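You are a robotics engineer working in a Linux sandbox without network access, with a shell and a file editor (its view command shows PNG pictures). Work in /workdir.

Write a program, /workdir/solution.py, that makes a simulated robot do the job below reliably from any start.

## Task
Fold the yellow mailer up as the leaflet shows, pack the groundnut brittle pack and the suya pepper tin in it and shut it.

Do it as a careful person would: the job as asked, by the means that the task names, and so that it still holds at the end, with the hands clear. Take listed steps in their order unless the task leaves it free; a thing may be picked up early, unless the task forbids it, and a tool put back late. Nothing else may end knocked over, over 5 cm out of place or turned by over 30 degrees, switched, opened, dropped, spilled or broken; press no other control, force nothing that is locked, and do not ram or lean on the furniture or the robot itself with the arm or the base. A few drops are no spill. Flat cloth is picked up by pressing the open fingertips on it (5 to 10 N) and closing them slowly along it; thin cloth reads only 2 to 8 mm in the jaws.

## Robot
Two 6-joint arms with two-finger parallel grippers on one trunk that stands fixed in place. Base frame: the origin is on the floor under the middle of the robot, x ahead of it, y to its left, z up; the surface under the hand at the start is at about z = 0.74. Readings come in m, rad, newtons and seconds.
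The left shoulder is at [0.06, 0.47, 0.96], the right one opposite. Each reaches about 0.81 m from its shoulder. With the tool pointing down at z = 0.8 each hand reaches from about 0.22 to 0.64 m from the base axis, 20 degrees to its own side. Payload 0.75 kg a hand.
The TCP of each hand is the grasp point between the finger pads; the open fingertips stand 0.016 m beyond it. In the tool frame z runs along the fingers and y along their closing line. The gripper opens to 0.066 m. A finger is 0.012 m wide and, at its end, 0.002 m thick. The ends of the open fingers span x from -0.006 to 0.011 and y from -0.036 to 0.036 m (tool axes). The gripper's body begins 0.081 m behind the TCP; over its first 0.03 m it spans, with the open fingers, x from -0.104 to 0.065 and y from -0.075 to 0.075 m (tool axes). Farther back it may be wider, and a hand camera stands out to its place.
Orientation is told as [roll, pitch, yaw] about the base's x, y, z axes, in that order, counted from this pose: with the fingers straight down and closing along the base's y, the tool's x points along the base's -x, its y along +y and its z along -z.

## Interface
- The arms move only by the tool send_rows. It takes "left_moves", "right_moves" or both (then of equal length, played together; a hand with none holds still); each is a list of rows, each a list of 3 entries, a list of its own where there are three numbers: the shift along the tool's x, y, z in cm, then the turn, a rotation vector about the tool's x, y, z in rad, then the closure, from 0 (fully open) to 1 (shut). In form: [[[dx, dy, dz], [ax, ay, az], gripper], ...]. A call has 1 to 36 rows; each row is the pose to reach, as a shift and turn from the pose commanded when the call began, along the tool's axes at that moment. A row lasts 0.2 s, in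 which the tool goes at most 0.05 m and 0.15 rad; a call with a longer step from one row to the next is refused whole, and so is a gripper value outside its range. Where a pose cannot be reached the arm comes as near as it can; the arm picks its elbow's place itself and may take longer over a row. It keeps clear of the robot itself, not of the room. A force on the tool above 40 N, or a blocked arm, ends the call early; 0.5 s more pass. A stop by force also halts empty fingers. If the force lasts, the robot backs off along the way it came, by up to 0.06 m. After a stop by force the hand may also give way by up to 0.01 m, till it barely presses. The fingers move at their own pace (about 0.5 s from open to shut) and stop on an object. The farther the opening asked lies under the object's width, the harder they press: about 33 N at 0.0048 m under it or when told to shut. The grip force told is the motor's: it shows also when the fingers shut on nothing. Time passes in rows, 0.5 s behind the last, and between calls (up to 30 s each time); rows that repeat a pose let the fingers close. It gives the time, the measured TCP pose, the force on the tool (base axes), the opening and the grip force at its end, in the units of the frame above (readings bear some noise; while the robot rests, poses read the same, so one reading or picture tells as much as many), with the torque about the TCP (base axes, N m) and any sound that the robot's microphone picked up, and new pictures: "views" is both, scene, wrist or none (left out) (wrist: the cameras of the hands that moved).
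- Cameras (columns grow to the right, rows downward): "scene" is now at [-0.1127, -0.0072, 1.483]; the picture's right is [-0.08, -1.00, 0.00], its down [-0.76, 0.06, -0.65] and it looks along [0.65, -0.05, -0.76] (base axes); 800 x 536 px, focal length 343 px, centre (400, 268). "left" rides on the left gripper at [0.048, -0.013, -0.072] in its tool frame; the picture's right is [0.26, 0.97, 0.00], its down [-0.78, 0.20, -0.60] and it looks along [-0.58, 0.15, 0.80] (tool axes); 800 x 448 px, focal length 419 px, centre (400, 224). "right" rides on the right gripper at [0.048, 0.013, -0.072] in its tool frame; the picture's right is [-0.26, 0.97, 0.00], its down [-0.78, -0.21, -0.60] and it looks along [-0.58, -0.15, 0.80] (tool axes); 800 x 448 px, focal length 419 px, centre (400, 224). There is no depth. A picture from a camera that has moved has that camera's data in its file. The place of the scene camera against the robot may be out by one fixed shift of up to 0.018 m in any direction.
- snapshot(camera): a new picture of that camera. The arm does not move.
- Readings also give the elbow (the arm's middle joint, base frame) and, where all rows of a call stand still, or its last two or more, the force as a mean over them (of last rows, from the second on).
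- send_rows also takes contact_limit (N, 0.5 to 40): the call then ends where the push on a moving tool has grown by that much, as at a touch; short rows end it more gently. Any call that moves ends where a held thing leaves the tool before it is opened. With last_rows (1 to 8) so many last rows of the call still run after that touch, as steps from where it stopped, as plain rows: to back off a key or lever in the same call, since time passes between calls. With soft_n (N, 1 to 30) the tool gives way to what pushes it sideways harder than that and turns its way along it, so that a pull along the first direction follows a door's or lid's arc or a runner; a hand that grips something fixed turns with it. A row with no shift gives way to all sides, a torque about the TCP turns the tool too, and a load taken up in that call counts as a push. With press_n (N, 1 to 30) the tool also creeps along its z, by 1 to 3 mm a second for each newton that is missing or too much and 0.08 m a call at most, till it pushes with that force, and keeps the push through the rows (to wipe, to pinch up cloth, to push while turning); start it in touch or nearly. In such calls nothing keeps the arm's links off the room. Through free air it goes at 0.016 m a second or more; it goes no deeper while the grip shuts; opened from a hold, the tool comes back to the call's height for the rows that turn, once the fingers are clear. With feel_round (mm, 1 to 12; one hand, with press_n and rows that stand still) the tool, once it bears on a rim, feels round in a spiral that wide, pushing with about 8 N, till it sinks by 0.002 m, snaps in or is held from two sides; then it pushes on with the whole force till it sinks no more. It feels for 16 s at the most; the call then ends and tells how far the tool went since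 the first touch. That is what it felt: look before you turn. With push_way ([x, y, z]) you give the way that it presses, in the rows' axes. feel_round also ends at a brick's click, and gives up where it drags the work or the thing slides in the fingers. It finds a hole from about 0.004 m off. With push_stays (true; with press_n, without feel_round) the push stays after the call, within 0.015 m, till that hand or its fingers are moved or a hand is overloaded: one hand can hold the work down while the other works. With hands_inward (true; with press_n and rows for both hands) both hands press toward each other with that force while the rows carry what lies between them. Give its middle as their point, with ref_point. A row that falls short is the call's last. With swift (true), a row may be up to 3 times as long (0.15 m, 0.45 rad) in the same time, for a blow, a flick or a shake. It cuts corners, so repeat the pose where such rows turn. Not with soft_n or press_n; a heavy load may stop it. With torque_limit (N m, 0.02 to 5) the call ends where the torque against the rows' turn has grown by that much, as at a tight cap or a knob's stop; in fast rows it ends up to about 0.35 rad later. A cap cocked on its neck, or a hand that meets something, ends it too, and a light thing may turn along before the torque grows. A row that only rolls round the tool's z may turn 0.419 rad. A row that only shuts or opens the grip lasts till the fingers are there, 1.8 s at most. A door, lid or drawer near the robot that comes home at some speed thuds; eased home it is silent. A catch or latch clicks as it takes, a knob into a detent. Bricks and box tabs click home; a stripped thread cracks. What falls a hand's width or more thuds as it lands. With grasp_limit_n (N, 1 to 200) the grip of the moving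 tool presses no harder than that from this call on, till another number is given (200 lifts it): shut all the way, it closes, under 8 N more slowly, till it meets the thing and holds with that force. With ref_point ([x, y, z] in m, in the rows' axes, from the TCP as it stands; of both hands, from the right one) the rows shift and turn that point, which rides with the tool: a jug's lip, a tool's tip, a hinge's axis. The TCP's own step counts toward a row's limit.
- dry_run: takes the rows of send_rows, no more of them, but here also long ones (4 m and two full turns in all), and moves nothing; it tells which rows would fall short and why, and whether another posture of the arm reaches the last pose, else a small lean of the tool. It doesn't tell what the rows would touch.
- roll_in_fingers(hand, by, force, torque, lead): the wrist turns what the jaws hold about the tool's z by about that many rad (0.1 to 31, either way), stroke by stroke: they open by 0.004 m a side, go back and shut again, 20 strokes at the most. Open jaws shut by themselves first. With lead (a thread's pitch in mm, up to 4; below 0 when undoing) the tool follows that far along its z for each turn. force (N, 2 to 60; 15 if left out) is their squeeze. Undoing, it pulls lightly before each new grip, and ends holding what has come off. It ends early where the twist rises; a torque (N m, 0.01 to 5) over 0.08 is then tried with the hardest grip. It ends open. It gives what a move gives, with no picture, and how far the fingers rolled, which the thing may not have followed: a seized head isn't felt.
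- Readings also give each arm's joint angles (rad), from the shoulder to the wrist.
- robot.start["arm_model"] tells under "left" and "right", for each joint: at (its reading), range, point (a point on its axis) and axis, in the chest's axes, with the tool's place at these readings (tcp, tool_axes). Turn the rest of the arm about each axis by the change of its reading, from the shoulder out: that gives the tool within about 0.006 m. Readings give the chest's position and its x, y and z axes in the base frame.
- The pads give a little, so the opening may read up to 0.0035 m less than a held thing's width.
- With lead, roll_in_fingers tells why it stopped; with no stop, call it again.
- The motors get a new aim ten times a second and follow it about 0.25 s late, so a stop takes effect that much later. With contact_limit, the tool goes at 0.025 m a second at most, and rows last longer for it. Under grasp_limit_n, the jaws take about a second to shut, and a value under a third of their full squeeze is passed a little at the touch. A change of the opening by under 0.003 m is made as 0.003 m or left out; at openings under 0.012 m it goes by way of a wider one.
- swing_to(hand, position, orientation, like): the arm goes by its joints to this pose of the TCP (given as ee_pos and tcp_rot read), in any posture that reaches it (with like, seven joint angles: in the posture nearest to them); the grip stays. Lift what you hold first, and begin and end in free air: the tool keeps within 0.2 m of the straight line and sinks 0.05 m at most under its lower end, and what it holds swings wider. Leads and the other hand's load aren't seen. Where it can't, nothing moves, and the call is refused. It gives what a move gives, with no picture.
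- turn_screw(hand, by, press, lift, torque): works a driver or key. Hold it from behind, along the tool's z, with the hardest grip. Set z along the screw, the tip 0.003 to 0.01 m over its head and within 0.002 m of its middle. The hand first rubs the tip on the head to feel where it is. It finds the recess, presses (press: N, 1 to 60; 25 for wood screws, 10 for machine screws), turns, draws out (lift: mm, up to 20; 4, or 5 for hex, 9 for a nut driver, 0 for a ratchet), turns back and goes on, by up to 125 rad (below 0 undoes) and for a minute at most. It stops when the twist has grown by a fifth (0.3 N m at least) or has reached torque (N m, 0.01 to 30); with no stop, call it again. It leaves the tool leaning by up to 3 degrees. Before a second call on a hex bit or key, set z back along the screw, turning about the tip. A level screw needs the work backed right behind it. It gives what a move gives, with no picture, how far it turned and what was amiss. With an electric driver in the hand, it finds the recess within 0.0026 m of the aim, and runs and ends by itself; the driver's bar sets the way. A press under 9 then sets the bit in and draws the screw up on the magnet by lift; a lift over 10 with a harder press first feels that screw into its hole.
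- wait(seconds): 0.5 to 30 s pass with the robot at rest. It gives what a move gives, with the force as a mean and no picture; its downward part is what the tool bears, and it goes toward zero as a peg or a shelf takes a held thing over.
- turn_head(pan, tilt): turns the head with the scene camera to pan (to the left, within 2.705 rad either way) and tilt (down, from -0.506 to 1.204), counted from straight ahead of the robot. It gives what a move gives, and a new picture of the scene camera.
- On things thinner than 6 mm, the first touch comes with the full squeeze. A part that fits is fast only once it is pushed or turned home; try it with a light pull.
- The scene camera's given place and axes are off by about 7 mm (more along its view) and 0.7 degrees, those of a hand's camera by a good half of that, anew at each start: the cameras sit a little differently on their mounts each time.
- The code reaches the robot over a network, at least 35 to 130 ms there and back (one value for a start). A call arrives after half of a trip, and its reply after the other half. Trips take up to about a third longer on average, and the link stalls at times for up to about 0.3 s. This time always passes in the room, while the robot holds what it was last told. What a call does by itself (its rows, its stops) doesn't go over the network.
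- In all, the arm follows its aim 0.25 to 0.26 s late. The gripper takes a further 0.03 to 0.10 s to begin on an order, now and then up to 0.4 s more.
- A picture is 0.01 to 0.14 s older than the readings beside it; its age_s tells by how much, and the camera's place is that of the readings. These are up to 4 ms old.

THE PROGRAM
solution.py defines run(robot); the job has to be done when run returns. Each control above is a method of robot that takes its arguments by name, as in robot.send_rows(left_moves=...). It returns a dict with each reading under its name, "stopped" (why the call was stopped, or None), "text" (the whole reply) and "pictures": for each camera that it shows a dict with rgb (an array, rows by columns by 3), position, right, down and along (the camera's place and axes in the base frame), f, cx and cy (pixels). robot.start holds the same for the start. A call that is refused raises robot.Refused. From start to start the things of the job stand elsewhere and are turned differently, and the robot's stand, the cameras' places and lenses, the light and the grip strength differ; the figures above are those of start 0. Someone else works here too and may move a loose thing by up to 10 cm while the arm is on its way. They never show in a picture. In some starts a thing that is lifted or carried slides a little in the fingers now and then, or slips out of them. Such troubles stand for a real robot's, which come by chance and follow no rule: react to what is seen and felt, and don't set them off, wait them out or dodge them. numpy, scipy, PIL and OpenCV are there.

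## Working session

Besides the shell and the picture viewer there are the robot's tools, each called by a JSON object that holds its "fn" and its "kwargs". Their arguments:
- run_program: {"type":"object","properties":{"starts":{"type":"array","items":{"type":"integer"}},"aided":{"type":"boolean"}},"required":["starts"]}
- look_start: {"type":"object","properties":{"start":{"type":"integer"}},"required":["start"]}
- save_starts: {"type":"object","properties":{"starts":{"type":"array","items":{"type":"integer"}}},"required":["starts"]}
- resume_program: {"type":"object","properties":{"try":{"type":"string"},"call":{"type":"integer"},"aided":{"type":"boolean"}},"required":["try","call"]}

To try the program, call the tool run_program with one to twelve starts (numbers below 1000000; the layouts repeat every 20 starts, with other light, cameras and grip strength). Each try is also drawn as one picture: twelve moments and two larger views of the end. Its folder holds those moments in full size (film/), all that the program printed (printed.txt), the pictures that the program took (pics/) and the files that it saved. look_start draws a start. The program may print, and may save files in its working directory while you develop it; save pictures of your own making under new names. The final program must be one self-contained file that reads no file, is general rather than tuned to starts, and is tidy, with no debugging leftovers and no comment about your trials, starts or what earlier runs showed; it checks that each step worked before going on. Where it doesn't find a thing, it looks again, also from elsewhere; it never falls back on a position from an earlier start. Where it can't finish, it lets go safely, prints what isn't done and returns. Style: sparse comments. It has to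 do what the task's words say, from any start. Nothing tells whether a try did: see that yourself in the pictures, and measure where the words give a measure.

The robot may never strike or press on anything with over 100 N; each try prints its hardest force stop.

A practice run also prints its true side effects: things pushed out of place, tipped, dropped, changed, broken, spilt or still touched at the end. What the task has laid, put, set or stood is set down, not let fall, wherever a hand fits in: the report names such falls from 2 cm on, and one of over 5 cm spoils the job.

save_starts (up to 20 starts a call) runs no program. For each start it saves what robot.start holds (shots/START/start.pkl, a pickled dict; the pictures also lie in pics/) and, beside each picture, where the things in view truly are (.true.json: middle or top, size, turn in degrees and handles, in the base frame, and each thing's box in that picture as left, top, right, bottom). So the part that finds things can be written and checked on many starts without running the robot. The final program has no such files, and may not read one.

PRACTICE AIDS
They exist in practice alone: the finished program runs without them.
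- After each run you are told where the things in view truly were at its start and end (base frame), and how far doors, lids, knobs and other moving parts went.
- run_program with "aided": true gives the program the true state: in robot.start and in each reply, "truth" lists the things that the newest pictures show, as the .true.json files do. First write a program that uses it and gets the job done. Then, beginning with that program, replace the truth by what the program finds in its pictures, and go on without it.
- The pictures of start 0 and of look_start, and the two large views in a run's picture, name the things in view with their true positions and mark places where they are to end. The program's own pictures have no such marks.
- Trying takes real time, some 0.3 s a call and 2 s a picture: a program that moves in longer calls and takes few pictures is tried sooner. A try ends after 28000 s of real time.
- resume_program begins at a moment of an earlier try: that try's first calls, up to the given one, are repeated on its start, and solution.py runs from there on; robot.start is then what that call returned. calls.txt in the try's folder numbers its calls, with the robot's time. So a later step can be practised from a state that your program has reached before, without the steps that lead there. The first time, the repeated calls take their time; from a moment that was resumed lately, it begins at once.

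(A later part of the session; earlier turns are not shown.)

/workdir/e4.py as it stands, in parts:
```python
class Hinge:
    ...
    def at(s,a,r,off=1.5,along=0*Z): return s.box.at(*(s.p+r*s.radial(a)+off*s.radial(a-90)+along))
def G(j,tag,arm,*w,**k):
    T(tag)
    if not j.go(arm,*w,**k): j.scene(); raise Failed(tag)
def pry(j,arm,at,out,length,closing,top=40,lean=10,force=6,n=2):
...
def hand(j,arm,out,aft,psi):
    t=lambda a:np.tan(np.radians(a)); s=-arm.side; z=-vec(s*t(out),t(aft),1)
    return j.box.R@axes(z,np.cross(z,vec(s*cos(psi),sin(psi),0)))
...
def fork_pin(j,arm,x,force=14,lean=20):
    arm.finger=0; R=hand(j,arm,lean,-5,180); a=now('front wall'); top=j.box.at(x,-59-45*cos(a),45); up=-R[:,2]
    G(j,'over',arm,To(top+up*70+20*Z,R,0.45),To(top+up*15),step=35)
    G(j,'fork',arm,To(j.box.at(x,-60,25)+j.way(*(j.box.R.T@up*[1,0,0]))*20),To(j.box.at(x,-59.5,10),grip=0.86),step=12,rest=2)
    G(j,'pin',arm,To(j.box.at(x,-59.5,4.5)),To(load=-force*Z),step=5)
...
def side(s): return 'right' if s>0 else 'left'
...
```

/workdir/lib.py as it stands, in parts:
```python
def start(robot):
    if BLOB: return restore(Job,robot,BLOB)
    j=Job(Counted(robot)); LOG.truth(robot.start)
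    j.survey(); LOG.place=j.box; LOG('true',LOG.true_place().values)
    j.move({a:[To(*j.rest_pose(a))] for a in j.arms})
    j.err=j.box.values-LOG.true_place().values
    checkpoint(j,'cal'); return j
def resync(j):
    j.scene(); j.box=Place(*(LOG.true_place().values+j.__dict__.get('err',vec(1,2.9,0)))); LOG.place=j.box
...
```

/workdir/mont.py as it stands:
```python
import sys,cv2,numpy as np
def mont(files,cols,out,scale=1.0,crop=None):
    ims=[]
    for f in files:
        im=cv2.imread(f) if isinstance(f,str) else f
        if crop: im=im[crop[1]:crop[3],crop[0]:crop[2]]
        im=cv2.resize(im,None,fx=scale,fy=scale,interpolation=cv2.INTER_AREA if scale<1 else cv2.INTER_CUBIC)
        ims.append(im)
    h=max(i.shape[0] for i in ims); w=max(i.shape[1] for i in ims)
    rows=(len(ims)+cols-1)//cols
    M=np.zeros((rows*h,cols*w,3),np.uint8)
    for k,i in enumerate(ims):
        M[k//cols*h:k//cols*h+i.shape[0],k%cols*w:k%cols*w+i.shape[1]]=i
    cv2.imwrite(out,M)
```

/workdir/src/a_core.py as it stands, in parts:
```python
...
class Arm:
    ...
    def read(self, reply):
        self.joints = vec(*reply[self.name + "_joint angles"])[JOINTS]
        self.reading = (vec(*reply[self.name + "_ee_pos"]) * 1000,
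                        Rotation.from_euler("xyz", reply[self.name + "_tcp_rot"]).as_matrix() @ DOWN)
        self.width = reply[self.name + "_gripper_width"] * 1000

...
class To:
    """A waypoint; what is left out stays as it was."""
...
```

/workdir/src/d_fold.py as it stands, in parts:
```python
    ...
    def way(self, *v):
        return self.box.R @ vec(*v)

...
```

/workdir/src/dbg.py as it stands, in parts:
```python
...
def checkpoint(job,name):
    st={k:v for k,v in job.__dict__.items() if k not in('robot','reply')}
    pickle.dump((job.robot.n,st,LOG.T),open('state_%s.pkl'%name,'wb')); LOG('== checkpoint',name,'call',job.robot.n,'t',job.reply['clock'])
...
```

```bash
cd /workdir && cat p1.py && cat lib.py && cat src/d_fold.py && cat build.py mock.py lg
```

```text
class Hinge:
    def __init__(s,box,at,out): s.box,s.p,s.out=box,vec(*at,1.5),vec(*out,0)
    def radial(s,a): return s.out*cos(a)+Z*sin(a)
    def at(s,a,r,off=1.5,along=0*Z): return s.box.at(*(s.p+r*s.radial(a)+off*s.radial(a-90)+along))
def G(j,tag,arm,*w,**k):
    T(tag)
    if not j.go(arm,*w,**k): j.scene(); raise Failed(tag)
def pry(j,arm,at,out,length,closing,top=40,lean=10,force=6,n=2):
    h=Hinge(j.box,at,out); o=j.way(*h.out)
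    R=j.tool(h.out*sin(lean)+Z*cos(lean),(*closing,0)); arm.finger=np.sign(o@R[:,1])
    e=lambda a:h.at(a,length)
    G(j,'pre',arm,To(e(0)+7*o+100*Z,R,0.,0*Z),To(e(0)+7*o+8*Z),step=35)
    G(j,'in',arm,To(e(0)+7*o),To(load=-3*Z),To(e(0)),To(load=-force*o-3*Z),step=4,rest=1)
    G(j,'lift',arm,*[To(e(a),load=-force*j.way(*h.radial(a))) for a in np.linspace(0,top,n+1)[1:]],step=48)
    G(j,'ease',arm,To(load=0*Z),To(h.at(top,length+10)),To(e(0)+10*o+35*Z),step=15,views='wrist')

def hand(j,arm,out,aft,psi):
    t=lambda a:np.tan(np.radians(a)); s=-arm.side; z=-vec(s*t(out),t(aft),1)
    return j.box.R@axes(z,np.cross(z,vec(s*cos(psi),sin(psi),0)))
def pin(j,arm,x,y,force,R,via=None):
    arm.finger=0; p=j.box.at(x,y,12)
    G(j,'over',arm,To(p+(125*Z+j.way(-arm.side*30,0,0) if via is None else j.way(*via)),R,1.),To(p),step=35)
    G(j,'pin',arm,To(j.box.at(x,y,4.5)),To(load=-force*Z),step=5)
def name(s,w): return ('right' if s>0 else 'left')+(' back' if w>0 else ' front')+' ear'
def spatula(j,arm,other,w,top,hold=0):
    s=-arm.side
    for i in range(3):
        pry(j,arm,(95*s,86*w),(s,0),53.8,(-1,0))
        if now(name(s,w))>8: break
    h=Hinge(j.box,(0,59*w),(0,w)); az=16*(w<0); back=vec(s*sin(58)*cos(az),sin(58)*sin(az),cos(58))
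    B=lambda a:back if w<0 else turn(X,0.6*a+12)@back
    Q=lambda a:j.tool(B(a),s*h.radial(a+90))
    P=lambda x,y,z:j.box.at(x*s,y*w,z)
    at=lambda a,x,r=48.5-1.5*w:h.at(a,r,1.5,x*s*X)
    n=lambda a:j.way(*h.radial(a+90)); inw=j.way(-s,0,0)
    G(j,'tilt',arm,To(P(162,90,35),Q(0)),To(P(160,90,6)),step=25)
    G(j,'under',arm,To(P(140,97,5)),To(P(104,106.5-1.5*w,5)),step=10,views='both')
    G(j,'wedge',arm,To(P(96,107.5-1.5*w,4.5),load=4*Z+5*inw),To(P(88,107.5-1.5*w,7),load=7*Z+8*inw),To(at(15,84),Q(15),load=7*n(15)+4*inw),step=5,rest=1,views='both')
    aa=np.linspace(15,top,5)[1:]; pl=other.load.copy()
    T('up')
    if not j.move({arm:[To(at(a,82),Q(a),load=4*n(a)+2*inw) for a in aa],other:[To(load=pl+j.way(0,3*w*sin(a),0)) for a in aa]},step=8,rest=1+hold,views='both'): raise Failed('up')
    e=0.5*top-16
    T('out'); j.move({arm:[To(at(top-20,82),Q(top-20),load=0*Z),To(at(e+5,86),Q(e+12)),To(at(e,100)+j.way(*B(e+12))*30),To(at(e,175)+10*Z),To(at(e,175)+60*Z)],other:[To(load=pl)]},step=15,views='both')

def ear(j,arm,w,top=135):
    s=-arm.side; a=now('back wall' if w>0 else 'front wall'); h=Hinge(j.box,(0,59*w),(0,w)); arm.finger=0
    at=lambda f,rho=40,d=6,r=22:h.at(a,r,d*cos(f)-rho*sin(f),s*X*(95+rho*cos(f)+d*sin(f)))
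    R0,Rm,R1=[hand(j,arm,*e) for e in (EB if w>0 else EF)]
    bl=lambda f:blend(R0,Rm,f/80) if f<=80 else blend(Rm,R1,(f-80)/50)
    key=('r' if s>0 else 'l')+('b' if w>0 else 'f')+'e'
    G(j,'e0',arm,To(at(0,42,22,28)-R0[:,2]*70+20*Z,R0,1.),step=35)
    G(j,'e1',arm,To(at(0,42,22,28)),step=25)
    for ff in ((30,60),(90,110,top)):
        assume(**{key:ff[-1]})
        G(j,'e%d'%ff[-1],arm,*[To(at(f),bl(f),load=1.5*unit(at(f+1)-at(f))) for f in ff],step=15,rest=1,views='scene')
    G(j,'eb',arm,*[To(at(f),bl(f),load=0*Z) for f in (120,90,60)],To(at(45,55)-R0[:,2]*30),To(at(45,55)-R0[:,2]*80+20*Z),step=20,views='scene')
EB=((48,-2,-70),(50,-15,-30),(52,-29,-30)); EF=((10,-6,90),(20,2,75),(30,10,60))
def blend(A,B,f): return rotm(rotv(B@A.T)*np.clip(f,0,1))@A
def fork_pin(j,arm,x,force=14,lean=20):
    arm.finger=0; R=hand(j,arm,lean,-5,180); a=now('front wall'); top=j.box.at(x,-59-45*cos(a),45); up=-R[:,2]
    G(j,'over',arm,To(top+up*70+20*Z,R,0.45),To(top+up*15),step=35)
    G(j,'fork',arm,To(j.box.at(x,-60,25)+j.way(*(j.box.R.T@up*[1,0,0]))*20),To(j.box.at(x,-59.5,10),grip=0.86),step=12,rest=2)
    G(j,'pin',arm,To(j.box.at(x,-59.5,4.5)),To(load=-force*Z),step=5)
def unfork(j,arm):
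    p,R=arm.aim
    G(j,'unfork',arm,To(load=0*Z),To(p+6*Z),To(grip=0.6),To(p-R[:,2]*130),step=20)
def lever(j,arm,other,top=146,hold=20):
    s=-arm.side; h=Hinge(j.box,(0,59),(0,1)); a0=now('back wall'); arm.finger=0
    Q=hand(j,arm,62,-8,0)
    at=lambda a,x=66,off=10:h.at(a,200,off,x*s*X)
    G(j,'pre',arm,To(at(a0,150,30)+40*Z,Q,1.),To(at(a0,120,30)),To(at(a0,66,30)),step=30)
    assume(B=135)
    G(j,'lever',arm,*[To(at(a)) for a in (a0+10,60,75,90,105,120,130,138,top)],step=20,rest=1,views='scene')
    j.take(j.robot.wait(seconds=hold)); j.scene(); assume(B=78)
    G(j,'back',arm,*[To(at(a)) for a in (130,110,90,70,58)],To(at(58,170)),step=25,views='scene')
def side(s): return 'right' if s>0 else 'left'
def edge_z(s):
    R,t=fold(LOG.angles())[side(s)+' inner wall']; return (R@vec(232*s,0,0)+t)[2]
def raise_flap(j,arm):
    s=-arm.side; k=side(s)[0]
    for i in range(4):
        pry(j,arm,(98.2*s,0),(s,0),134.3,(-1,0),top=20,force=6); j.scene()
        if edge_z(s)>7 or MOCK: break
    h=Hinge(j.box,(98.2*s,0),(s,0)); Q=hand(j,arm,55,0,-90); P=lambda x,z:j.box.at(x*s,0,z)
    n=lambda a:j.way(*h.radial(a+90))
    G(j,'tilt',arm,To(P(246,35),Q),To(P(244,5.5)),step=25)
    G(j,'under',arm,To(P(216,5)),To(h.at(12,114),load=2*n(12)),step=10,views='scene')
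    assume(**{k+'o':88})
    G(j,'raise',arm,*[To(h.at(a,110),load=1.5*n(a)) for a in (30,50,70,88)],step=15,rest=2,views='both')
    assume(**{k+'o':45})
    G(j,'down',arm,*[To(h.at(a,114,4),load=0*Z) for a in (70,50,32)],To(h.at(30,165)),step=20,views='scene')
def roll(j,arm,other,y=-6):
    s=-arm.side; k=side(s)[0]; P=lambda x,z:j.box.at(x*s,y,z); H=lambda o,a:hand(j,arm,o,a,-90); F=lambda x,z:j.way(x*s,0,z)
    G(j,'r0',arm,To(P(285,22),H(50,0)),step=25)
    G(j,'r1',arm,To(P(247,22)),To(P(196,46)),To(P(143,61),load=F(-1.5,0)),step=15,views='scene')
    assume(**{k+'o':90,k+'t':45})
    G(j,'r3',arm,To(P(106,48),H(50,-3),load=F(-4,-2)),step=12,rest=1,views='both')
    assume(**{k+'t':80})
    G(j,'r4',arm,To(P(103,48),H(28,-10),load=F(-2,-3)),step=12,rest=1,views='both')
    assume(**{k+'t':90,k+'i':22})
    p=other.aim[0]; G(j,'unpin',other,To(load=0*Z),To(p+20*Z),To(p+125*Z+j.way(-s*25,0,0)),To(*j.rest_pose(other)),step=30,views='scene')
    G(j,'r5',arm,To(P(102,38),H(10,-20),0.15,F(-1,-3)),step=12,rest=1,views='both')
    assume(**{k+'i':52})
    G(j,'r6',arm,To(P(101,28),H(5,-21),0.47,F(0,-2)),step=12,rest=1,views='both')
    assume(**{k+'i':88})
    G(j,'r7',arm,To(P(100,25),H(2,-21),0.75,F(0,0)),step=12,rest=2,views='both')
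    G(j,'r8',arm,To(P(95,25),H(0,-21),1.),step=12,rest=5,views='both')
    G(j,'open',arm,To(P(110,25),grip=0.4),step=12,rest=2,views='both')
    G(j,'up',arm,To(P(115,100)+j.way(0,-25,0)),step=25,views='both')
def start(robot):
    if BLOB: return restore(Job,robot,BLOB)
    j=Job(Counted(robot)); LOG.truth(robot.start)
    j.survey(); LOG.place=j.box; LOG('true',LOG.true_place().values)
    j.move({a:[To(*j.rest_pose(a))] for a in j.arms})
    j.err=j.box.values-LOG.true_place().values
    checkpoint(j,'cal'); return j
def resync(j):
    j.scene(); j.box=Place(*(LOG.true_place().values+j.__dict__.get('err',vec(1,2.9,0)))); LOG.place=j.box
def O(j,z,y): return j.box.R@axes(vec(*z),vec(*y))
def T(s): LOG.tag=s
def hold(j,a,x,y,R,f=6):
    a.finger=0
    T('over'); j.go(a,To(j.box.at(x,y,90),R,1.),To(j.box.at(x,y,12)))
    T('hold'); j.go(a,To(j.box.at(x,y,4.5)),To(load=-f*Z),step=4,rest=1)
def now(n): return LOG.T['yellow mailer '+n]['now']
def rest(j,*arms): j.move({a:[To(*j.rest_pose(a),0.,0*Z)] for a in arms or j.arms},step=40)
MOCK=False
def assume(**k):
    if MOCK:
        inv={v:n for n,v in SHORT.items()}
        if LOG.A is None: LOG.A=LOG.angles()
        LOG.A.update({inv[a]:b for a,b in k.items()})
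def now(n): return LOG.angles()[n]
    # ------------------------------------------------------------ helpers in the mailer's frame

    def tool(self, back, closing):
        """Orientation with the hand standing toward `back` from its fingertips, both given in the mailer's axes."""
        return self.box.R @ axes(-vec(*back), vec(*closing))

    def way(self, *v):
        return self.box.R @ vec(*v)

    def hold_base(self, arm, x, y, force=6.0, lean=(25, 0)):
        """Pins the base to the table with the shut fingertips."""
        arm.finger = 0
        R = self.tool((-arm.side * sin(lean[0]), sin(lean[1]), cos(lean[0])), (0, -arm.side, 0))
        LOG.tag = "over"  #DBG
        self.go(arm, To(self.box.at(x - arm.side * 30, y, 130), R, 1.0), To(self.box.at(x, y, 12)), step=35)
        LOG.tag = "hold"  #DBG
        self.go(arm, To(self.box.at(x, y, 4.5)), To(load=-force * Z), step=5)

    def lift_off(self, arm, height=130):
        LOG.tag = "off"  #DBG
        p, R = arm.aim
        self.go(arm, To(load=0 * Z), To(p + 15 * Z), To(p - R[:, 2] * (height - (p[2] - TABLE)) / -R[2, 2]), step=30)

    def drag(self, goal):
        """One stroke: both hands press on the flat blank and slide it toward the goal."""
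        start = self.box
        change = goal.values - start.values
        change /= max(1, abs(change[2]) / 35, np.linalg.norm(change[:2]) / 170)
        places = [Place(*(start.values + f * change)) for f in np.linspace(0, 1, 7)]
        spots = {}
        for arm in self.arms:
            def cost(spot):
                track = np.array([place.at(*spot) for place in places])
                reach = np.linalg.norm((track - arm.points[0])[:, :2], axis=1).max()
                return max(reach, 480) + 4 * max(0, 275 - track[:, 0].min())
            spots[arm] = min((vec(-arm.side * x, y, 4.5) for x, y in ((131, 0), (122, 90), (122, -90), (112, 185))), key=cost)
            arm.finger = 0
        over = lambda arm, place: (place.at(*spots[arm]), self.slanted(arm, place.at(*spots[arm])))
        first = {arm: over(arm, start) for arm in self.arms}
        self.move({arm: [To(p + 80 * Z, R, 1.0), To(p + 8 * Z)] for arm, (p, R) in first.items()}, step=35)
        self.move({arm: [To(p), To(load=-5 * Z)] for arm, (p, R) in first.items()}, step=5)
        paths = {}
        for arm in self.arms:
            pull = 2.5 * unit(places[-1].at(*spots[arm]) - first[arm][0] + 1e-3) + self.way(-arm.side, 0, 0)
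            paths[arm] = [To(load=pull - 5 * Z)] + [To(*over(arm, place)) for place in places[1:]]
        self.move(paths, step=8, rest=2)
        self.move({arm: [To(load=0 * Z), To(arm.aim[0] + 25 * Z), To(*self.rest_pose(arm), 0.0)] for arm in self.arms}, step=30)

    def slanted(self, arm, p):
        """Fingers down, leaning toward the arm's own side as far as the reach asks for."""
        out = (p - arm.points[0]) * [1, 1, 0]
        lean = np.clip((np.linalg.norm(out) - 490) / 4, 20, 42)
        back = unit(unit(-out) + Y * arm.side)
        return axes(-back * sin(lean) - Z * cos(lean), Y)

    def pry(self, arm, hinge, out, length, closing, top=48, lean=10):
        """Presses one open finger against a flat panel's edge and takes it up by friction."""
        hinge, out = vec(*hinge, 1.5), vec(*out, 0)
        R = self.tool(out * sin(lean) + Z * cos(lean), (*closing, 0))
        arm.finger = np.sign(self.box.R @ out @ R[:, 1])
        radial = lambda angle: out * cos(angle) + Z * sin(angle)
        edge = lambda angle: self.box.at(*(hinge + length * radial(angle) + 1.5 * radial(angle - 90)))
        clear = self.way(*out) * 7
        LOG.tag = "pre"  #DBG
        self.go(arm, To(edge(0) + clear + 100 * Z, R, 0.0, 0 * Z), To(edge(0) + clear + 8 * Z), step=35)
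        LOG.tag = "in"  #DBG
        self.go(arm, To(edge(0) + clear), To(load=-3 * Z), To(edge(0)), To(load=-8 * self.way(*out) - 2.5 * Z), step=4, rest=1)
        LOG.tag = "lift"  #DBG
        self.go(arm, *[To(edge(a), load=-8 * self.way(*radial(a))) for a in np.arange(8, top + 1, 8)], step=12, views="wrist")
        LOG.tag = "ease"  #DBG
        self.go(arm, To(load=0 * Z), To(edge(top) + 10 * self.way(*radial(top))), To(edge(0) + clear + 35 * Z),
                To(edge(0) + clear + 4 * Z), step=15, views="wrist")

    def fold_flat(self, arm, hinge, out, length, radius, force, end_tool):
        """Goes under a panel that stands a little open, folds it right over and presses the crease."""
        hinge, out = vec(*hinge, 1.5), vec(*out, 0)
        radial = lambda angle: out * cos(angle) + Z * sin(angle)
        at = lambda angle, r, off=1.5: self.box.at(*(hinge + r * radial(angle) + off * radial(angle - 90)))
        start_tool = arm.aim[1]
        blend = lambda f: rotm(rotv(end_tool @ start_tool.T) * f) @ start_tool
        LOG.tag = "over"  #DBG
        self.go(arm, To(at(0, length - 10, -2)), To(at(25, radius)), *[To(at(a, radius)) for a in (45, 65, 85)],
                *[To(at(a, radius, 2), blend(min(1, (a - 85) / 60)), min(1, (a - 85) / 60)) for a in (105, 125, 145, 160, 172)],
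                To(load=-force * Z), step=12, rest=2, views="wrist")
        LOG.tag = "release"  #DBG
        self.go(arm, To(load=0 * Z), *[To(at(a, radius, 2)) for a in (160, 140, 120, 100, 80)], To(at(75, length + 40)), step=15)

    def crease_back_ear(self, arm):
        s = -arm.side
        self.pry(arm, (95 * s, 86), (s, 0), 53.8, (-1, 0))
        self.fold_flat(arm, (95 * s, 86), (s, 0), 53.8, 36, 6, self.tool((s * sin(22), 0, cos(22)), (-1, 0, 0)))

    def crease_front_wall(self, arm):
        s = -arm.side
        self.pry(arm, (40 * s, -59), (0, -1), 64.5, (0, s), lean=6)
        self.fold_flat(arm, (40 * s, -59), (0, -1), 64.5, 48, 12, self.tool((s * sin(15), -sin(10), 1), (0, s, 0)))

    def crease_front_ear(self, arm):
        s = -arm.side
        R = self.tool((s * sin(10), 0, cos(10)), (0, s, 0))
        arm.finger = s
        at = lambda x, y, z=42: self.box.at(s * x, y, z)
        LOG.tag = "pre"  #DBG
        self.go(arm, To(at(128, -85, 120), R, 0.0), To(at(128, -82)), step=30)
        LOG.tag = "round"  #DBG
        self.go(arm, *[To(at(*p)) for p in ((128, -58), (122, -40), (105, -28), (85, -27), (68, -33), (62, -42, 38))], step=10, views="wrist")
        arm.finger = 0
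        LOG.tag = "pinch"  #DBG
        self.go(arm, To(at(62, -58, 35), grip=1.0), step=10, rest=4, views="wrist")
        LOG.tag = "open"  #DBG
        self.go(arm, To(grip=0.6), To(at(62, -58, 90)), step=10, views="wrist")

    def raise_side(self, arm):
        s = -arm.side
        self.pry(arm, (167 * s, -5), (s, 0), 65.5, (-1, 0))
        at = lambda x, z: self.box.at(s * x, -5, z)
        R = self.tool((s * sin(35), 0, cos(35)), (-1, 0, 0))
        LOG.tag = "sweep"  #DBG
        self.go(arm, To(at(222, 6)), To(at(205, 25), R), To(at(180, 42)), To(at(150, 48)), To(at(120, 50)), To(at(102, 52)), step=12, views="wrist")
        LOG.tag = "top"  #DBG
        self.go(arm, To(at(100, 75)), To(at(90, 92)), To(at(70, 92)), To(at(55, 78)), step=12, views="wrist")
        LOG.tag = "back"  #DBG
        self.go(arm, To(at(75, 100)), To(at(120, 105)), To(at(180, 95)), To(at(230, 90)), step=15, views="wrist")
import sys,glob,base64
# build.py expfile [run_prefix checkpoint]
src=''.join(open('src/'+f).read() for f in ('a_core.py','dbg.py','b_vision.py','c_task.py','d_fold.py'))
e=open('lib.py').read()+open(sys.argv[1]).read(); blob=''
if len(sys.argv)>2:
    R=sorted(glob.glob('runs/'+sys.argv[2]+'*'))[-1]; b=open(f'{R}/state_{sys.argv[3]}.pkl','rb').read(); blob=base64.b64encode(b).decode()
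    print(R,[l for l in open(R+'/log.txt') if l.startswith('== checkpoint '+sys.argv[3]+' ')])
open('solution.py','w').write(src+'_reg()\nBLOB=%r\n'%blob+e+'''
_run=run
def run(robot):
    try: _run(robot)
    except Failed as e: LOG('FAILED',e)
''')
compile(open('solution.py').read(),'s','exec')
# mock.py : runs solution.py's run() against a perfect robot (angles from LOG.A if the experiment sets it)
import sys,os,numpy as np
src=open('solution.py').read(); g={'__name__':'sol0'}; exec(compile(src,'solution.py','exec'),g)
LOG=g['LOG']; Rig=g['Rig']; Job=g['Job']
class Bot:
    start={}; Refused=Exception
    def __getattr__(s,k):
        def f(**kw):
            r={'stopped':None,'text':'','clock':0,'left_wrist_force':[0,0,0],'right_wrist_force':[0,0,0]}
            return r
        return f
def take(self,reply):
    self.reply=reply
    for a in self.arms: a.joints=a.q-a.offset; a.width=66*(1-a.grip)
    return reply
Rig.take=take; Job.scene=lambda s:None
LOG.f=sys.stdout; g['MOCK']=True; g['checkpoint']=lambda *a:None
_n=LOG.note
def note(rig,tag,arms):
    LOG.n+=1; t='%s '%(LOG.tag or tag); LOG.tag=''
    t+=' '.join('%s=%.0f'%(k,v) for k,v in LOG.gap.items() if v<(2 if 'fing' in k else 12)); LOG.gap={}
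    print(t,*{w[:4]:w for w in sorted(LOG.warn,reverse=True)}.values(),*[a.name[0]+str(np.round(a.q,1)) for a in arms]); LOG.warn=set()
LOG.note=note
g['run'](Bot())
#!/bin/bash
R=$(ls -d /workdir/runs/* | tail -1); [ -n "$1" ] && R=$(ls -d /workdir/runs/$1* | tail -1)
grep -v '^left [0-9]\|^right [0-9]' $R/log.txt | cut -c1-${2:-230}; grep -i -A12 traceback $R/printed.txt
```

```bash
cd /workdir && cat src/b_vision.py && cat src/c_task.py && cat sh.py && cat e4.py | tail -30
```

```text
# ---------------------------------------------------------------- pictures

class View:
    """A picture and the pose of its camera: R turns base axes into camera axes, t is its place."""

    def __init__(self, picture, pose=None):
        self.rgb = picture["rgb"]
        self.f = picture["f"]
        self.centre = vec(picture["cx"], picture["cy"]) - 0.5
        self.R, self.t = pose or (nearest_rotation([picture["right"], picture["down"], picture["along"]]),
                                  vec(*picture["position"]) * 1000)
        self.soft = cv2.GaussianBlur(self.rgb.astype(np.float32), (0, 0), 0.7)
        self.yellow = self.soft[..., 1] - self.soft[..., 2]

    def project(self, points, pose=None):
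        R, t = pose or (self.R, self.t)
        c = (points - t) @ R.T
        return c[..., :2] / np.maximum(c[..., 2:], 1) * self.f + self.centre

    def depth(self, points):
        return (points - self.t) @ self.R[2]

    def inside(self, pixels, margin=4):
        high, wide = self.yellow.shape
        return (pixels.min(-1) > margin) & (pixels[..., 0] < wide - 1 - margin) & (pixels[..., 1] < high - 1 - margin)

    def on_plane(self, pixels, z):
        rays = np.c_[(np.atleast_2d(pixels) - self.centre) / self.f, np.ones(len(np.atleast_2d(pixels)))] @ self.R
        return self.t + rays * ((z - self.t[2]) / rays[:, 2:])

    def across(self, points, along, outward):
        """Pixels of edge points, and the unit directions that cross the edges outward there."""
        pixels = self.project(points)
        tangent = self.project(points + along) - pixels
        normal = tangent[:, ::-1] * [1, -1] / (np.linalg.norm(tangent, axis=1, keepdims=True) + 1e-9)
        return pixels, normal * np.sign(((self.project(points + outward) - pixels) * normal).sum(1, keepdims=True))


def find_drops(image, pixels, normals, reach, cap=np.inf, blind=None):
    """Along each normal, the offset in pixels and the height of the best drop in the image."""
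    s = np.arange(-reach - 1, reach + 1.1, 0.5)
    where = (pixels[:, None] + normals[:, None] * s[:, None])[..., ::-1].transpose(2, 0, 1)
    profile = map_coordinates(image, where, order=1, mode="nearest")
    drop, s = profile[:, :-4] - profile[:, 4:], s[2:-2]
    if blind is not None:
        drop *= 1 - map_coordinates(blind, where, order=0, mode="nearest")[:, 2:-2]
    k = np.clip(np.argmax(np.minimum(drop, cap) * (1 - 0.3 * np.abs(s) / reach), 1), 1, len(s) - 2)
    a, b, c = (drop[np.arange(len(k)), k + i] for i in (-1, 0, 1))
    return s[k] + 0.5 * np.clip(0.5 * (a - c) / np.minimum(a - 2 * b + c, -1e-6), -1, 1), b


def shifted(pose, d):
    return pose[0] @ rotm(-d[3:]), pose[1] + d[:3]


def difference(pose, origin):
    return np.r_[pose[1] - origin[1], rotv(pose[0].T @ origin[0])]


def pull_camera(view, points, targets, normals, usable, scale, origin, stiffness):
    """Moves the camera so that the points fall on their target edges. Gives the misses and the information matrix."""
    steps = np.diag([.01] * 3 + [1e-5] * 3)
    for _ in range(3):
        pixels = view.project(points)
        miss = ((targets - pixels) * normals).sum(1)
        J = np.array([((view.project(points, shifted((view.R, view.t), d)) - pixels) * normals).sum(1) / d.sum()
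                      for d in steps]).T
        weight = usable / (1 + (miss / scale) ** 2) ** 2
        info = J.T @ (J * weight[:, None])
        d = np.linalg.solve(info + np.diag(stiffness),
                            J.T @ (weight * miss) - stiffness * difference((view.R, view.t), origin))
        view.R, view.t = shifted((view.R, view.t), d)
    return ((targets - view.project(points)) * normals).sum(1), info


FINGER_EDGES = np.array([[[-1.56, 0.03, 16], [-18.98, 4.73, -34]],
                         [[-2.1, 0.01, 16], [6.5, 0.08, 16]],
                         [[8.24, 2.25, 16], [16.56, 18.94, -24]]])


def find_mount(pictures, mount, width):
    """The hand camera's pose on its gripper, from the outline of the open fingers."""
    view = View(dict(pictures[0], rgb=np.max([p["rgb"] for p in pictures], 0)), mount)
    red = view.soft[..., 0]
    points, along, outward = [], [], []
    for side in (1, -1):
        for a, b in (FINGER_EDGES + [0, width / 2, 0]) * [1, side, 1]:
            for f in np.linspace(.08, .9, 12):
                points.append(a + f * (b - a))
                along.append(unit(b - a))
                outward.append(unit(points[-1] - [2, side * (width / 2 + 2), -5]))
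    points, along, outward = np.array(points), np.array(along), np.array(outward)
    for reach in (45, 30, 20, 12, 8, 5, 4, 4):
        pixels, normals = view.across(points, along, outward)
        offset, drop = find_drops(-np.log(red + 25) if reach > 4 else -red / 60, pixels, normals, reach)
        usable = (drop > 0.2) & view.inside(pixels, 6)
        miss, _ = pull_camera(view, points, pixels + normals * offset[:, None], normals, usable, max(1, reach / 3), mount,
                              max(reach ** 2 / 8, 1) / vec(4, 4, 4, .007, .007, .007) ** 2)
    return (view.R, view.t), (usable & (np.abs(miss) < 2)).mean()


# ---------------------------------------------------------------- the flat blank

# The right half, seen from above: x to the right from the middle of the base, y toward the lid.
OUTLINE = np.array([
    (0, -112.5), (8.1, -114.8), (10.5, -123.4), (95, -123.6), (95, -121.6), (123.5, -119.8), (148.8, -106), (149, -65.8),
    (144.2, -61.8), (144, -60.4), (163.3, -60.5), (163.2, -56.5), (232.5, -53.5), (232.7, -41), (235.8, -39), (235.8, -22),
    (232.5, -20), (232.5, 20), (235.8, 22), (235.8, 39), (232.5, 41), (232.4, 53.6), (163.3, 56.8), (163.3, 60.8),
    (144, 60.8), (143.9, 62.1), (148.7, 66.1), (148.8, 106.2), (123.8, 120.1), (94.9, 122), (92.7, 127.3), (98.5, 128.9),
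    (110.8, 135.8), (122.8, 147.4), (133.4, 161.1), (142, 175), (142.1, 212.1), (87.3, 231.5), (87.1, 238.4), (82, 238.4),
    (81.9, 280), (77.5, 287.7), (72.5, 293.2), (62.8, 296.8), (0, 296.8)])
BLANK = np.r_[OUTLINE, OUTLINE[-2:0:-1] * [-1, 1]]
SLOT = np.array([(88.6, 18.8), (88.6, 43.4), (93, 43.4), (93, 18.8)])
SLOTS = [(SLOT * [sx, sy])[::sx * sy] for sx in (1, -1) for sy in (1, -1)]


# Each panel: its parent, a point of its crease, the way it lies from there when flat, and its corners.
PANELS = {
    "base": (None, (0, 0), (0, 0), [(-98.2, -59), (98.2, -59), (98.2, 59), (-98.2, 59)]),
    "front wall": ("base", (0, -59), (0, -1), [(95, -59), (-95, -59), *BLANK[-3:], *OUTLINE[:4]]),
    "back wall": ("base", (0, 59), (0, 1), [(-95, 59), (95, 59), (95, 123.9), (-95, 123.9)]),
    "lid": ("back wall", (0, 123.9), (0, 1), [(-86.9, 123.9), (86.9, 123.9), (86.9, 238.4), (-86.9, 238.4)]),
    "tuck flap": ("lid", (0, 238.4), (0, 1), BLANK[39:50])}
for _side, _s in (("right", 1), ("left", -1)):
    for _name, _parent, _x, _corners in (
            ("front ear", "front wall", 95, [(95, -62), *OUTLINE[4:9]]),
            ("back ear", "back wall", 95, [(95, 62), *OUTLINE[25:30]]),
            ("lid wing", "lid", 86.9, [(86.9, 126.6), *OUTLINE[30:38]]),
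            ("outer wall", "base", 98.2, [(98.2, 60.6), (98.2, -60.6), (163.3, -60.6), (163.3, 60.6)]),
            ("wall top", _side + " outer wall", 163.3, [(163.3, 56.7), (163.3, -56.7), (170.1, -56.4), (170.1, 56.4)]),
            ("inner wall", _side + " wall top", 170.1, [(170.1, 56.4), (170.1, -56.4), *OUTLINE[12:22]])):
        PANELS[f"{_side} {_name}"] = _parent, (_s * _x, 0), (_s, 0), (np.array(_corners) * [_s, 1])[::_s]


def fold(angles):
    """For each panel, the rotation and the shift that take it from the flat blank to where these angles put it."""
    frames = {"base": (np.eye(3), np.zeros(3))}
    for name, (parent, point, out, _) in PANELS.items():
        if parent:
            R, t = frames[parent]
            Q, point = turn(np.cross(vec(*out, 0), Z), angles.get(name, 0)), vec(*point, CARD / 2)
            frames[name] = R @ Q, t + R @ (point - Q @ point)
    return frames


def edge_samples(polygon, spacing=3.0):
    points, along = [], []
    for a, b in zip(polygon, np.roll(polygon, -1, 0)):
        length = np.linalg.norm(b - a)
        count = int((length - 3) / spacing)
        for f in (np.arange(count) + 0.5) / max(count, 1):
            points.append(a + unit(b - a) * (1.5 + f * (length - 3)))
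            along.append(unit(b - a))
    return np.array(points).reshape(-1, 2), np.array(along).reshape(-1, 2)


class Place:
    """Where the mailer's base lies on the table."""

    def __init__(self, x, y, yaw):
        self.values = vec(x, y, yaw)
        self.origin, self.R = vec(x, y, TABLE), turn(Z, yaw)

    def at(self, *p):
        return self.origin + self.R @ vec(*p)

    def points(self, local):
        return self.origin + np.asarray(local, float) @ self.R.T

    def local(self, p):
        return (p - self.origin) @ self.R


def search_blank(view):
    """The rough place of the flat blank, by sliding its outline over the picture as seen from above."""
    cell = 4.0
    xs, ys = np.arange(-100, 1000, cell), np.arange(-640, 640, cell)
    grid = np.stack([*np.meshgrid(xs, ys), np.full((len(ys), len(xs)), TABLE + CARD)], -1)
    pixels = view.project(grid).astype(np.float32)
    soft = cv2.remap(view.soft, pixels[..., 0], pixels[..., 1], cv2.INTER_LINEAR)
    yellow = soft[..., 1] - soft[..., 2]
    middle = (np.abs(grid[..., 0] - 400) < 250) & (np.abs(grid[..., 1]) < 300)
    level = np.percentile(yellow[middle], 92)
    colourless = soft.max(2) - soft.min(2) < 0.2 * level
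    evidence = np.where(yellow > 0.6 * level, 1, np.where(colourless, 0, -1)).astype(np.float32)
    best = (0, None)
    for yaw in range(-180, 180, 3):
        shape = np.zeros((171, 171), np.float32)
        cv2.fillPoly(shape, [np.int32(BLANK @ turn(Z, yaw)[:2, :2].T / cell * 16 + 85 * 16)], 1, shift=4)
        _, score, _, (i, j) = cv2.minMaxLoc(cv2.filter2D(evidence, -1, shape, borderType=cv2.BORDER_CONSTANT))
        if score / shape.sum() > best[0]:
            best = score / shape.sum(), Place(xs[i], ys[j], yaw)
    return best


def fit_blank(view, place, reaches):
    """Corrects the view's camera pose by the blank's edges. Gives the information matrix, and how many edge points fit."""
    samples = [edge_samples(polygon) for polygon in [BLANK] + SLOTS]
    flat, along = (np.vstack([s[k] for s in samples]) for k in (0, 1))
    outer = np.arange(len(flat)) < len(samples[0][0])
    points = place.points(np.c_[flat, np.full(len(flat), CARD)])
    along = np.c_[along, np.zeros(len(flat))] @ place.R.T
    level = np.percentile(view.yellow, 98)
    dark = (view.soft.max(2) < 0.42 * level + 10).astype(np.uint8)
    dark = cv2.dilate(cv2.morphologyEx(dark, cv2.MORPH_OPEN, np.ones((9, 9))), np.ones((9, 9)))
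    origin = view.R, view.t
    for reach in reaches:
        coarse = reach > 8
        pixels, normals = view.across(points, along, np.cross(along, Z))
        offset, drop = find_drops(view.yellow, pixels, normals, reach, 0.3 * level if coarse else np.inf, dark)
        usable = (view.depth(points) > 30) & view.inside(pixels) & (drop > 0.15 * level) & (outer | (not coarse))
        miss, info = pull_camera(view, points, pixels + normals * offset[:, None], normals, usable, max(0.6, reach / 4),
                                 origin, (reach ** 2 / 4 if coarse else 0.1) / vec(10, 10, 10, .05, .05, .05) ** 2)
    return info, (usable & (np.abs(miss) < 1)).sum()


def whitener(info, floor):
    return np.linalg.cholesky(np.linalg.inv(np.linalg.inv(info / 2 + 1e-6 * np.eye(6)) + np.diag(floor ** 2))).T


def calibrate(shots, mounts, place):
    """Finds joint offsets, camera mounts and the blank's place from hand pictures (arm, joints, view, place, info)."""
    arms = list(mounts)
    floor = vec(1, 1, 1, .0025, .0025, .0025)
    weights = [whitener(shot[4], floor) for shot in shots]
    spread = np.tile(np.r_[.008, .008, .012, .03, .03, .04, .7, .7, .7, .006, .006, .006], len(arms))

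    def apply(x):
        for arm, part in zip(arms, (x[3:] * spread).reshape(-1, 12)):
            arm.offset, arm.mount = part[:6], shifted(mounts[arm], part[6:])
        return Place(*(place.values + x[:3]))

    def misses(x):
        now = apply(x)
        out = []
        for (arm, joints, view, then, _), weight in zip(shots, weights):
            R, t = arm.camera(joints)
            back = then.R @ now.R.T
            out.append(weight @ difference((R @ back.T, then.origin + back @ (t - now.origin)), (view.R, view.t)))
        return np.array(out)

    x, trust = np.zeros(3 + len(spread)), np.ones(len(shots))
    for _ in range(3):
        x = least_squares(lambda v: np.r_[(misses(v) * trust[:, None]).ravel(), v[:3] / [12, 12, 2], v[3:]], x,
                          max_nfev=5).x
        size = np.linalg.norm(misses(x), axis=1)
        trust = 1 / (1 + (size / 6) ** 2)
    return apply(x), size


# ---------------------------------------------------------------- the job

class Job(Rig):

    def rest_pose(self, arm):
        return vec(330, 330 * arm.side, 930), turn(Z, -45 * arm.side) @ DOWN

    def scene(self):
        reply = self.robot.snapshot(camera="scene")
        LOG(self.robot.n, "snap", LOG.truth(reply))  #DBG
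        return View(reply["pictures"]["scene"], self.head)

    def survey(self):
        """Finds the blank, and by it how the arms and the cameras truly stand."""
        for arm in self.arms:
            self.swing(arm, *self.rest_pose(arm))
        overview = View(self.take(self.robot.turn_head(pan=0.0, tilt=0.95))["pictures"]["scene"])
        score, place = search_blank(overview)
        LOG("blank", score, place.values)  #DBG
        taken = {arm: [] for arm in self.arms}
        middle = place.at(0, 40, 0)
        for x, y, z, yaw, inward, forward in ((-20, 200, 860, -60, 0, 0), (60, 170, 840, -110, 20, 10), (-30, 150, 830, -20, 20, -10),
                                              (110, 150, 850, -150, 15, 15), (0, 130, 820, -80, 40, 0), (-50, 140, 850, 15, 5, 0),
                                              (20, 120, 810, -125, 30, -10)):
            paths = {}
            for arm in self.arms:
                s = arm.side
                p = vec(0.5 * (middle[0] + 350) + x, 0.5 * middle[1] + s * y, z)
                paths[arm] = [To(p, turn(X, -s * inward) @ turn(Y, -forward) @ turn(Z, s * yaw) @ DOWN)]
            self.move(paths, rest=1, views="wrist")
            for arm in self.arms:
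                taken[arm].append((arm.joints, self.reply["pictures"][arm.name]))
        mounts = {}
        for arm in self.arms:
            arm.mount, quality = find_mount([picture for _, picture in taken[arm]], arm.mount, arm.width)
            mounts[arm] = arm.mount
            LOG("mount", quality, arm.mount[1])  #DBG
        guess = place
        for reaches in ((60, 45, 35, 25, 18, 12, 8, 5, 4, 3), (18, 12, 8, 5, 4, 3)):
            shots = []
            for arm in self.arms:
                for joints, picture in taken[arm]:
                    view = View(picture, arm.camera(joints))
                    info, count = fit_blank(view, place, reaches)
                    LOG(arm.name, count)  #DBG
                    if count > 60:
                        shots.append((arm, joints, view, place, info))
            place, sizes = calibrate(shots, mounts, guess)
            LOG("cal", place.values, sizes, [np.degrees(a.offset) for a in self.arms])  #DBG
        for arm in self.arms:
            arm.q = arm.q + arm.offset
        fit_blank(overview, place, (16, 12, 8, 5, 3, 2))
        self.head = overview.R, overview.t
        self.box = place


import sys,glob,os
from mont import *
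# sh.py run|last cols scale kind[:i,j,k | :a-b]   (indices into the list of that kind's pictures)
R=sys.argv[1]
R=sorted(glob.glob('runs/*'))[-1] if R=='last' else sorted(glob.glob('runs/'+R+'*'))[-1]
cols=int(sys.argv[2]); sc=float(sys.argv[3])
if os.path.exists('m1.png'): os.remove('m1.png')
N={'r':'right','l':'left','s':'scene','a':'*'}; fs=[]
for i in sys.argv[4:]:
    al=[f for f in sorted(glob.glob(f'{R}/pics/*_{N[i[0]]}.png')) if '/000_' not in f]
    fs+=al if len(i)==1 else sum([eval('al[%s]'%k) if ':' in k else [al[int(k)]] for k in i[1:].split(',')],[])
ims=[]
for f in fs:
    im=cv2.imread(f)
    if 'scene' in f: im=cv2.resize(im[150:374,200:600],None,fx=2,fy=2,interpolation=cv2.INTER_CUBIC)
    cv2.putText(im,os.path.basename(f)[:5],(5,30),0,1,(255,255,255),2); ims.append(im)
mont(ims,cols,'m1.png',sc)
    n=lambda a:j.way(*h.radial(a+90))
    G(j,'tilt',arm,To(P(246,35),Q),To(P(244,5.5)),step=25)
    G(j,'under',arm,To(P(216,5)),To(h.at(12,114),load=2*n(12)),step=10,views='scene')
    assume(**{k+'o':88})
    G(j,'raise',arm,*[To(h.at(a,110),load=1.5*n(a)) for a in (30,50,70,88)],step=15,rest=2,views='both')
    assume(**{k+'o':45})
    G(j,'down',arm,*[To(h.at(a,114,4),load=0*Z) for a in (70,50,32)],To(h.at(30,165)),step=20,views='scene')
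def roll(j,arm,other,y=-6):
    s=-arm.side; k=side(s)[0]; P=lambda x,z:j.box.at(x*s,y,z); H=lambda o,a:hand(j,arm,o,a,-90); F=lambda x,z:j.way(x*s,0,z)
    G(j,'r0',arm,To(P(285,22),H(50,0)),step=25)
    G(j,'r1',arm,To(P(247,22)),To(P(196,46)),To(P(143,61),load=F(-1.5,0)),step=15,views='scene')
    assume(**{k+'o':90,k+'t':45})
    G(j,'r3',arm,To(P(106,48),H(50,-3),load=F(-4,-2)),step=12,rest=1,views='both')
    assume(**{k+'t':80})
    G(j,'r4',arm,To(P(103,48),H(28,-10),load=F(-2,-3)),step=12,rest=1,views='both')
    assume(**{k+'t':90,k+'i':22})
    p=other.aim[0]; G(j,'unpin',other,To(load=0*Z),To(p+20*Z),To(p+125*Z+j.way(-s*25,0,0)),To(*j.rest_pose(other)),step=30,views='scene')
    G(j,'r5',arm,To(P(102,38),H(10,-20),0.15,F(-1,-3)),step=12,rest=1,views='both')
    assume(**{k+'i':52})
    G(j,'r6',arm,To(P(101,28),H(5,-21),0.47,F(0,-2)),step=12,rest=1,views='both')
    assume(**{k+'i':88})
    G(j,'r7',arm,To(P(100,25),H(2,-21),0.75,F(0,0)),step=12,rest=2,views='both')
    G(j,'r8',arm,To(P(95,25),H(0,-21),1.),step=12,rest=5,views='both')
    G(j,'open',arm,To(P(110,25),grip=0.4),step=12,rest=2,views='both')
    G(j,'up',arm,To(P(115,100)+j.way(0,-25,0)),step=25,views='both')
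def run(robot):
    j=start(robot); L,R=j.arms; assume(B=88,F=88,rfe=90,rbe=90)
    pin(j,L,-25,-5,18,hand(j,L,18,-6,90),via=(0,0,125)); resync(j)
    raise_flap(j,R); checkpoint(j,'flap')
    roll(j,R,L); rest(j); resync(j); checkpoint(j,'roll')
```

```bash
cd /workdir && ./lg 032 200 | tail -60; ls runs/031_start12 | head -30
```

```text
110 over |L p(-25 -5 12) e(0 -0 0) F(2 2 3) w0   # M(362 -8 742)y-91 t0 F=75 B=70 lfe=69 rfe=67 lbe=64 rbe=65 
111 pin |L p(-26 -6 3) e(-1 -1 -2) F(-3 -1 20) w0   # M(362 -8 741)y-91 t0 F=75 B=70 lfe=69 rfe=67 lbe=64 rbe=65 
112 snap 
113 pre |R p(240 -2 7) e(0 -2 -1) F(-1 1 2) w65   
114 in |R p(231 -1 -0) e(-1 -1 -0) F(9 -6 5) w65   
115 lift |R p(221 -1 47) e(-4 -1 1) F(3 -0 -6) w65   # M(362 -8 741)y-91 t0 F=75 B=70 lfe=69 rfe=67 lbe=64 rbe=65 ro=12 rt=10 ri=9 
116 ease |R p(242 -1 35) e(-0 -1 -0) F(-1 1 2) w65   # M(362 -8 741)y-91 t0 F=75 B=70 lfe=69 rfe=67 lbe=64 rbe=65 
117 snap 
118 pre |R p(240 -2 8) e(0 -2 0) F(-2 1 2) w65   
119 in |R p(232 -2 -0) e(-1 -2 -0) F(8 -4 9) w66   # M(362 -7 741)y-91 t0 F=75 B=70 lfe=69 rfe=67 lbe=64 rbe=65 
120 lift |R p(222 -2 46) e(-3 -2 -0) F(4 -0 -4) w65   # M(362 -7 741)y-91 t0 F=75 B=70 lfe=69 rfe=67 lbe=64 rbe=65 ro=9 rt=12 ri=11 
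121 ease |R p(242 -1 35) e(-0 -1 -0) F(-1 2 3) w65   # M(362 -7 741)y-91 t0 F=75 B=70 lfe=69 rfe=67 lbe=64 rbe=65 
122 snap 
123 pre |R p(240 -1 8) e(0 -1 -0) F(0 0 3) w65   
124 in |R p(231 -1 0) e(-1 -1 0) F(7 -3 3) w65   
125 lift |R p(222 -2 45) e(-3 -2 -1) F(3 -1 -4) w65   # M(362 -7 741)y-91 t0 F=75 B=70 lfe=69 rfe=67 lbe=64 rbe=65 ro=11 rt=10 ri=9 
126 ease |R p(243 -1 35) e(0 -1 -0) F(0 1 2) w65   # M(362 -7 741)y-91 t0 F=75 B=70 lfe=69 rfe=67 lbe=64 rbe=65 
127 snap 
128 pre |R p(241 -1 7) e(1 -1 -1) F(-1 1 2) w65   
129 in |R p(234 0 -0) e(2 0 -0) F(10 -3 12) w66   
130 lift |R p(215 -3 48) e(-10 -3 2) F(0 -0 -4) w65   
131 ease |R p(241 -1 36) e(-1 -1 1) F(-3 2 3) w65   
132 snap 
133 tilt |R p(245 -1 5) e(1 -1 -0) F(1 -3 3) w65   
134 under |R p(209 -2 25) e(-1 -2 1) F(-0 4 -5) w65   
135 raise |R p(102 -1 112) e(-2 -1 1) F(4 -5 2) w65   
136 down |R p(241 0 82) e(-1 0 -1) F(-2 5 -5) w65   
== checkpoint flap call 136 t 355.4
137 r0 |R p(284 -9 22) e(-1 -3 -0) F(-1 2 3) w65   
138 r1 |R p(140 -8 61) e(-3 -2 0) F(3 -2 -0) w65   
139 r3 |R p(101 -11 48) e(-5 -5 0) F(4 -4 3) w65   
140 r4 |R p(102 -9 46) e(-1 -3 -2) F(5 -4 2) w65   # M(362 -7 741)y-91 t0 F=73 B=70 lfe=69 rfe=67 lbe=64 rbe=65 
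141 unpin |L p(-335 -42 191) e(1 0 1) F(3 6 0) w0   
142 r5 |R p(102 -9 36) e(-0 -3 -2) F(5 -3 2) w57   # M(359 -6 741)y-92 t0 F=73 B=70 lfe=69 rfe=64 lbe=64 rbe=65 
143 r6 |R p(101 -5 26) e(-0 1 -2) F(6 -2 3) w35   # M(359 -6 741)y-93 t0 F=73 B=70 lfe=69 rfe=62 lbe=64 rbe=65 
144 r7 |R p(99 -6 26) e(-1 0 1) F(5 -2 2) w17   # M(359 -6 741)y-93 t0 F=73 B=70 lfe=69 rfe=60 lbe=64 rbe=65 
145 r8 |R p(94 -5 26) e(-1 1 1) F(5 -3 2) w0   
146 open |R p(109 -6 26) e(-1 0 1) F(4 -2 2) w39   
147 up |R p(115 -30 101) e(-0 1 1) F(-6 4 -3) w39   
148 move |L p(-336 -44 191) e(0 -2 1) F(1 4 0) w66 |R p(322 -28 191) e(-1 2 1) F(-4 5 -1) w66   
149 snap 
== checkpoint roll call 149 t 380.6
calls.txt
film
film.png
log.txt
pics
printed.txt
solution.py
state_back.pkl
state_ears.pkl
```

```bash
cd /workdir
python3 - <<'E'
s=open('p1.py').read()
s=s[:s.index('def raise_flap')]
s+='''def curl(j,arm,y=0):
    s=-arm.side; k=side(s)[0]; P=lambda x,z:j.box.at(x*s,y,z); H=lambda o,a=0:hand(j,arm,o,a,-90); F=lambda x,z:j.way(x*s,0,z)
    R=H(10); arm.finger=np.sign(F(1,0)@R[:,1])
    G(j,'pre',arm,To(P(240,100),R,0.,0*Z),To(P(240,8)),step=35)
    G(j,'in',arm,To(P(239.5,0)),To(load=F(0,-3)),To(P(232.5,0)),To(load=F(-6,-3)),step=4,rest=1)
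    G(j,'curl',arm,To(P(230.7,23),load=F(-6,-1)),To(P(225,46),load=F(-5.6,-2)),To(P(203,56),H(17),load=F(-4,-1)),To(P(175,60),H(25),load=F(-3,0)),step=48,swivel=8.5,views='both')
    G(j,'c2',arm,To(P(145,58),H(30),load=F(-2,-1)),step=12,views='both')
    G(j,'c3',arm,To(P(120,42),H(32),load=F(-1,-2)),step=12,views='both')
    G(j,'c4',arm,To(P(150,62),load=0*Z),To(P(190,62)),To(P(235,50),H(45)),step=25,views='both')
'''
open('p1.py','w').write(s)
E
cat p1.py > e4.py; cat >> e4.py <<'E'
def run(robot):
    j=start(robot); L,R=j.arms
    fork_pin(j,L,-50,18); resync(j)
    curl(j,R); checkpoint(j,'curl')
E
python3 build.py e4.py 031 ears && python3 mock.py
```

```text
runs/031_start12 ['== checkpoint ears call 109 t 308.6\n']
over  l[1.  0.5 1.9 0.3 0.5 2.3]
fork  l[1.  0.6 1.8 0.3 0.4 2.3]
pin  l[1.  0.6 1.8 0.3 0.4 2.2]
pre  r[0.6 0.5 2.  0.3 0.6 0.4]
in  r[0.6 0.5 2.  0.3 0.6 0.4]
curl  r[0.6 0.4 2.  0.6 0.6 0.2]
c2  r[0.7 0.4 1.9 0.8 0.6 0.1]
c3  r[0.7 0.5 1.9 0.9 0.5 0. ]
c4  r[ 0.3  0.4  2.2  1.3  0.8 -0.8]
```

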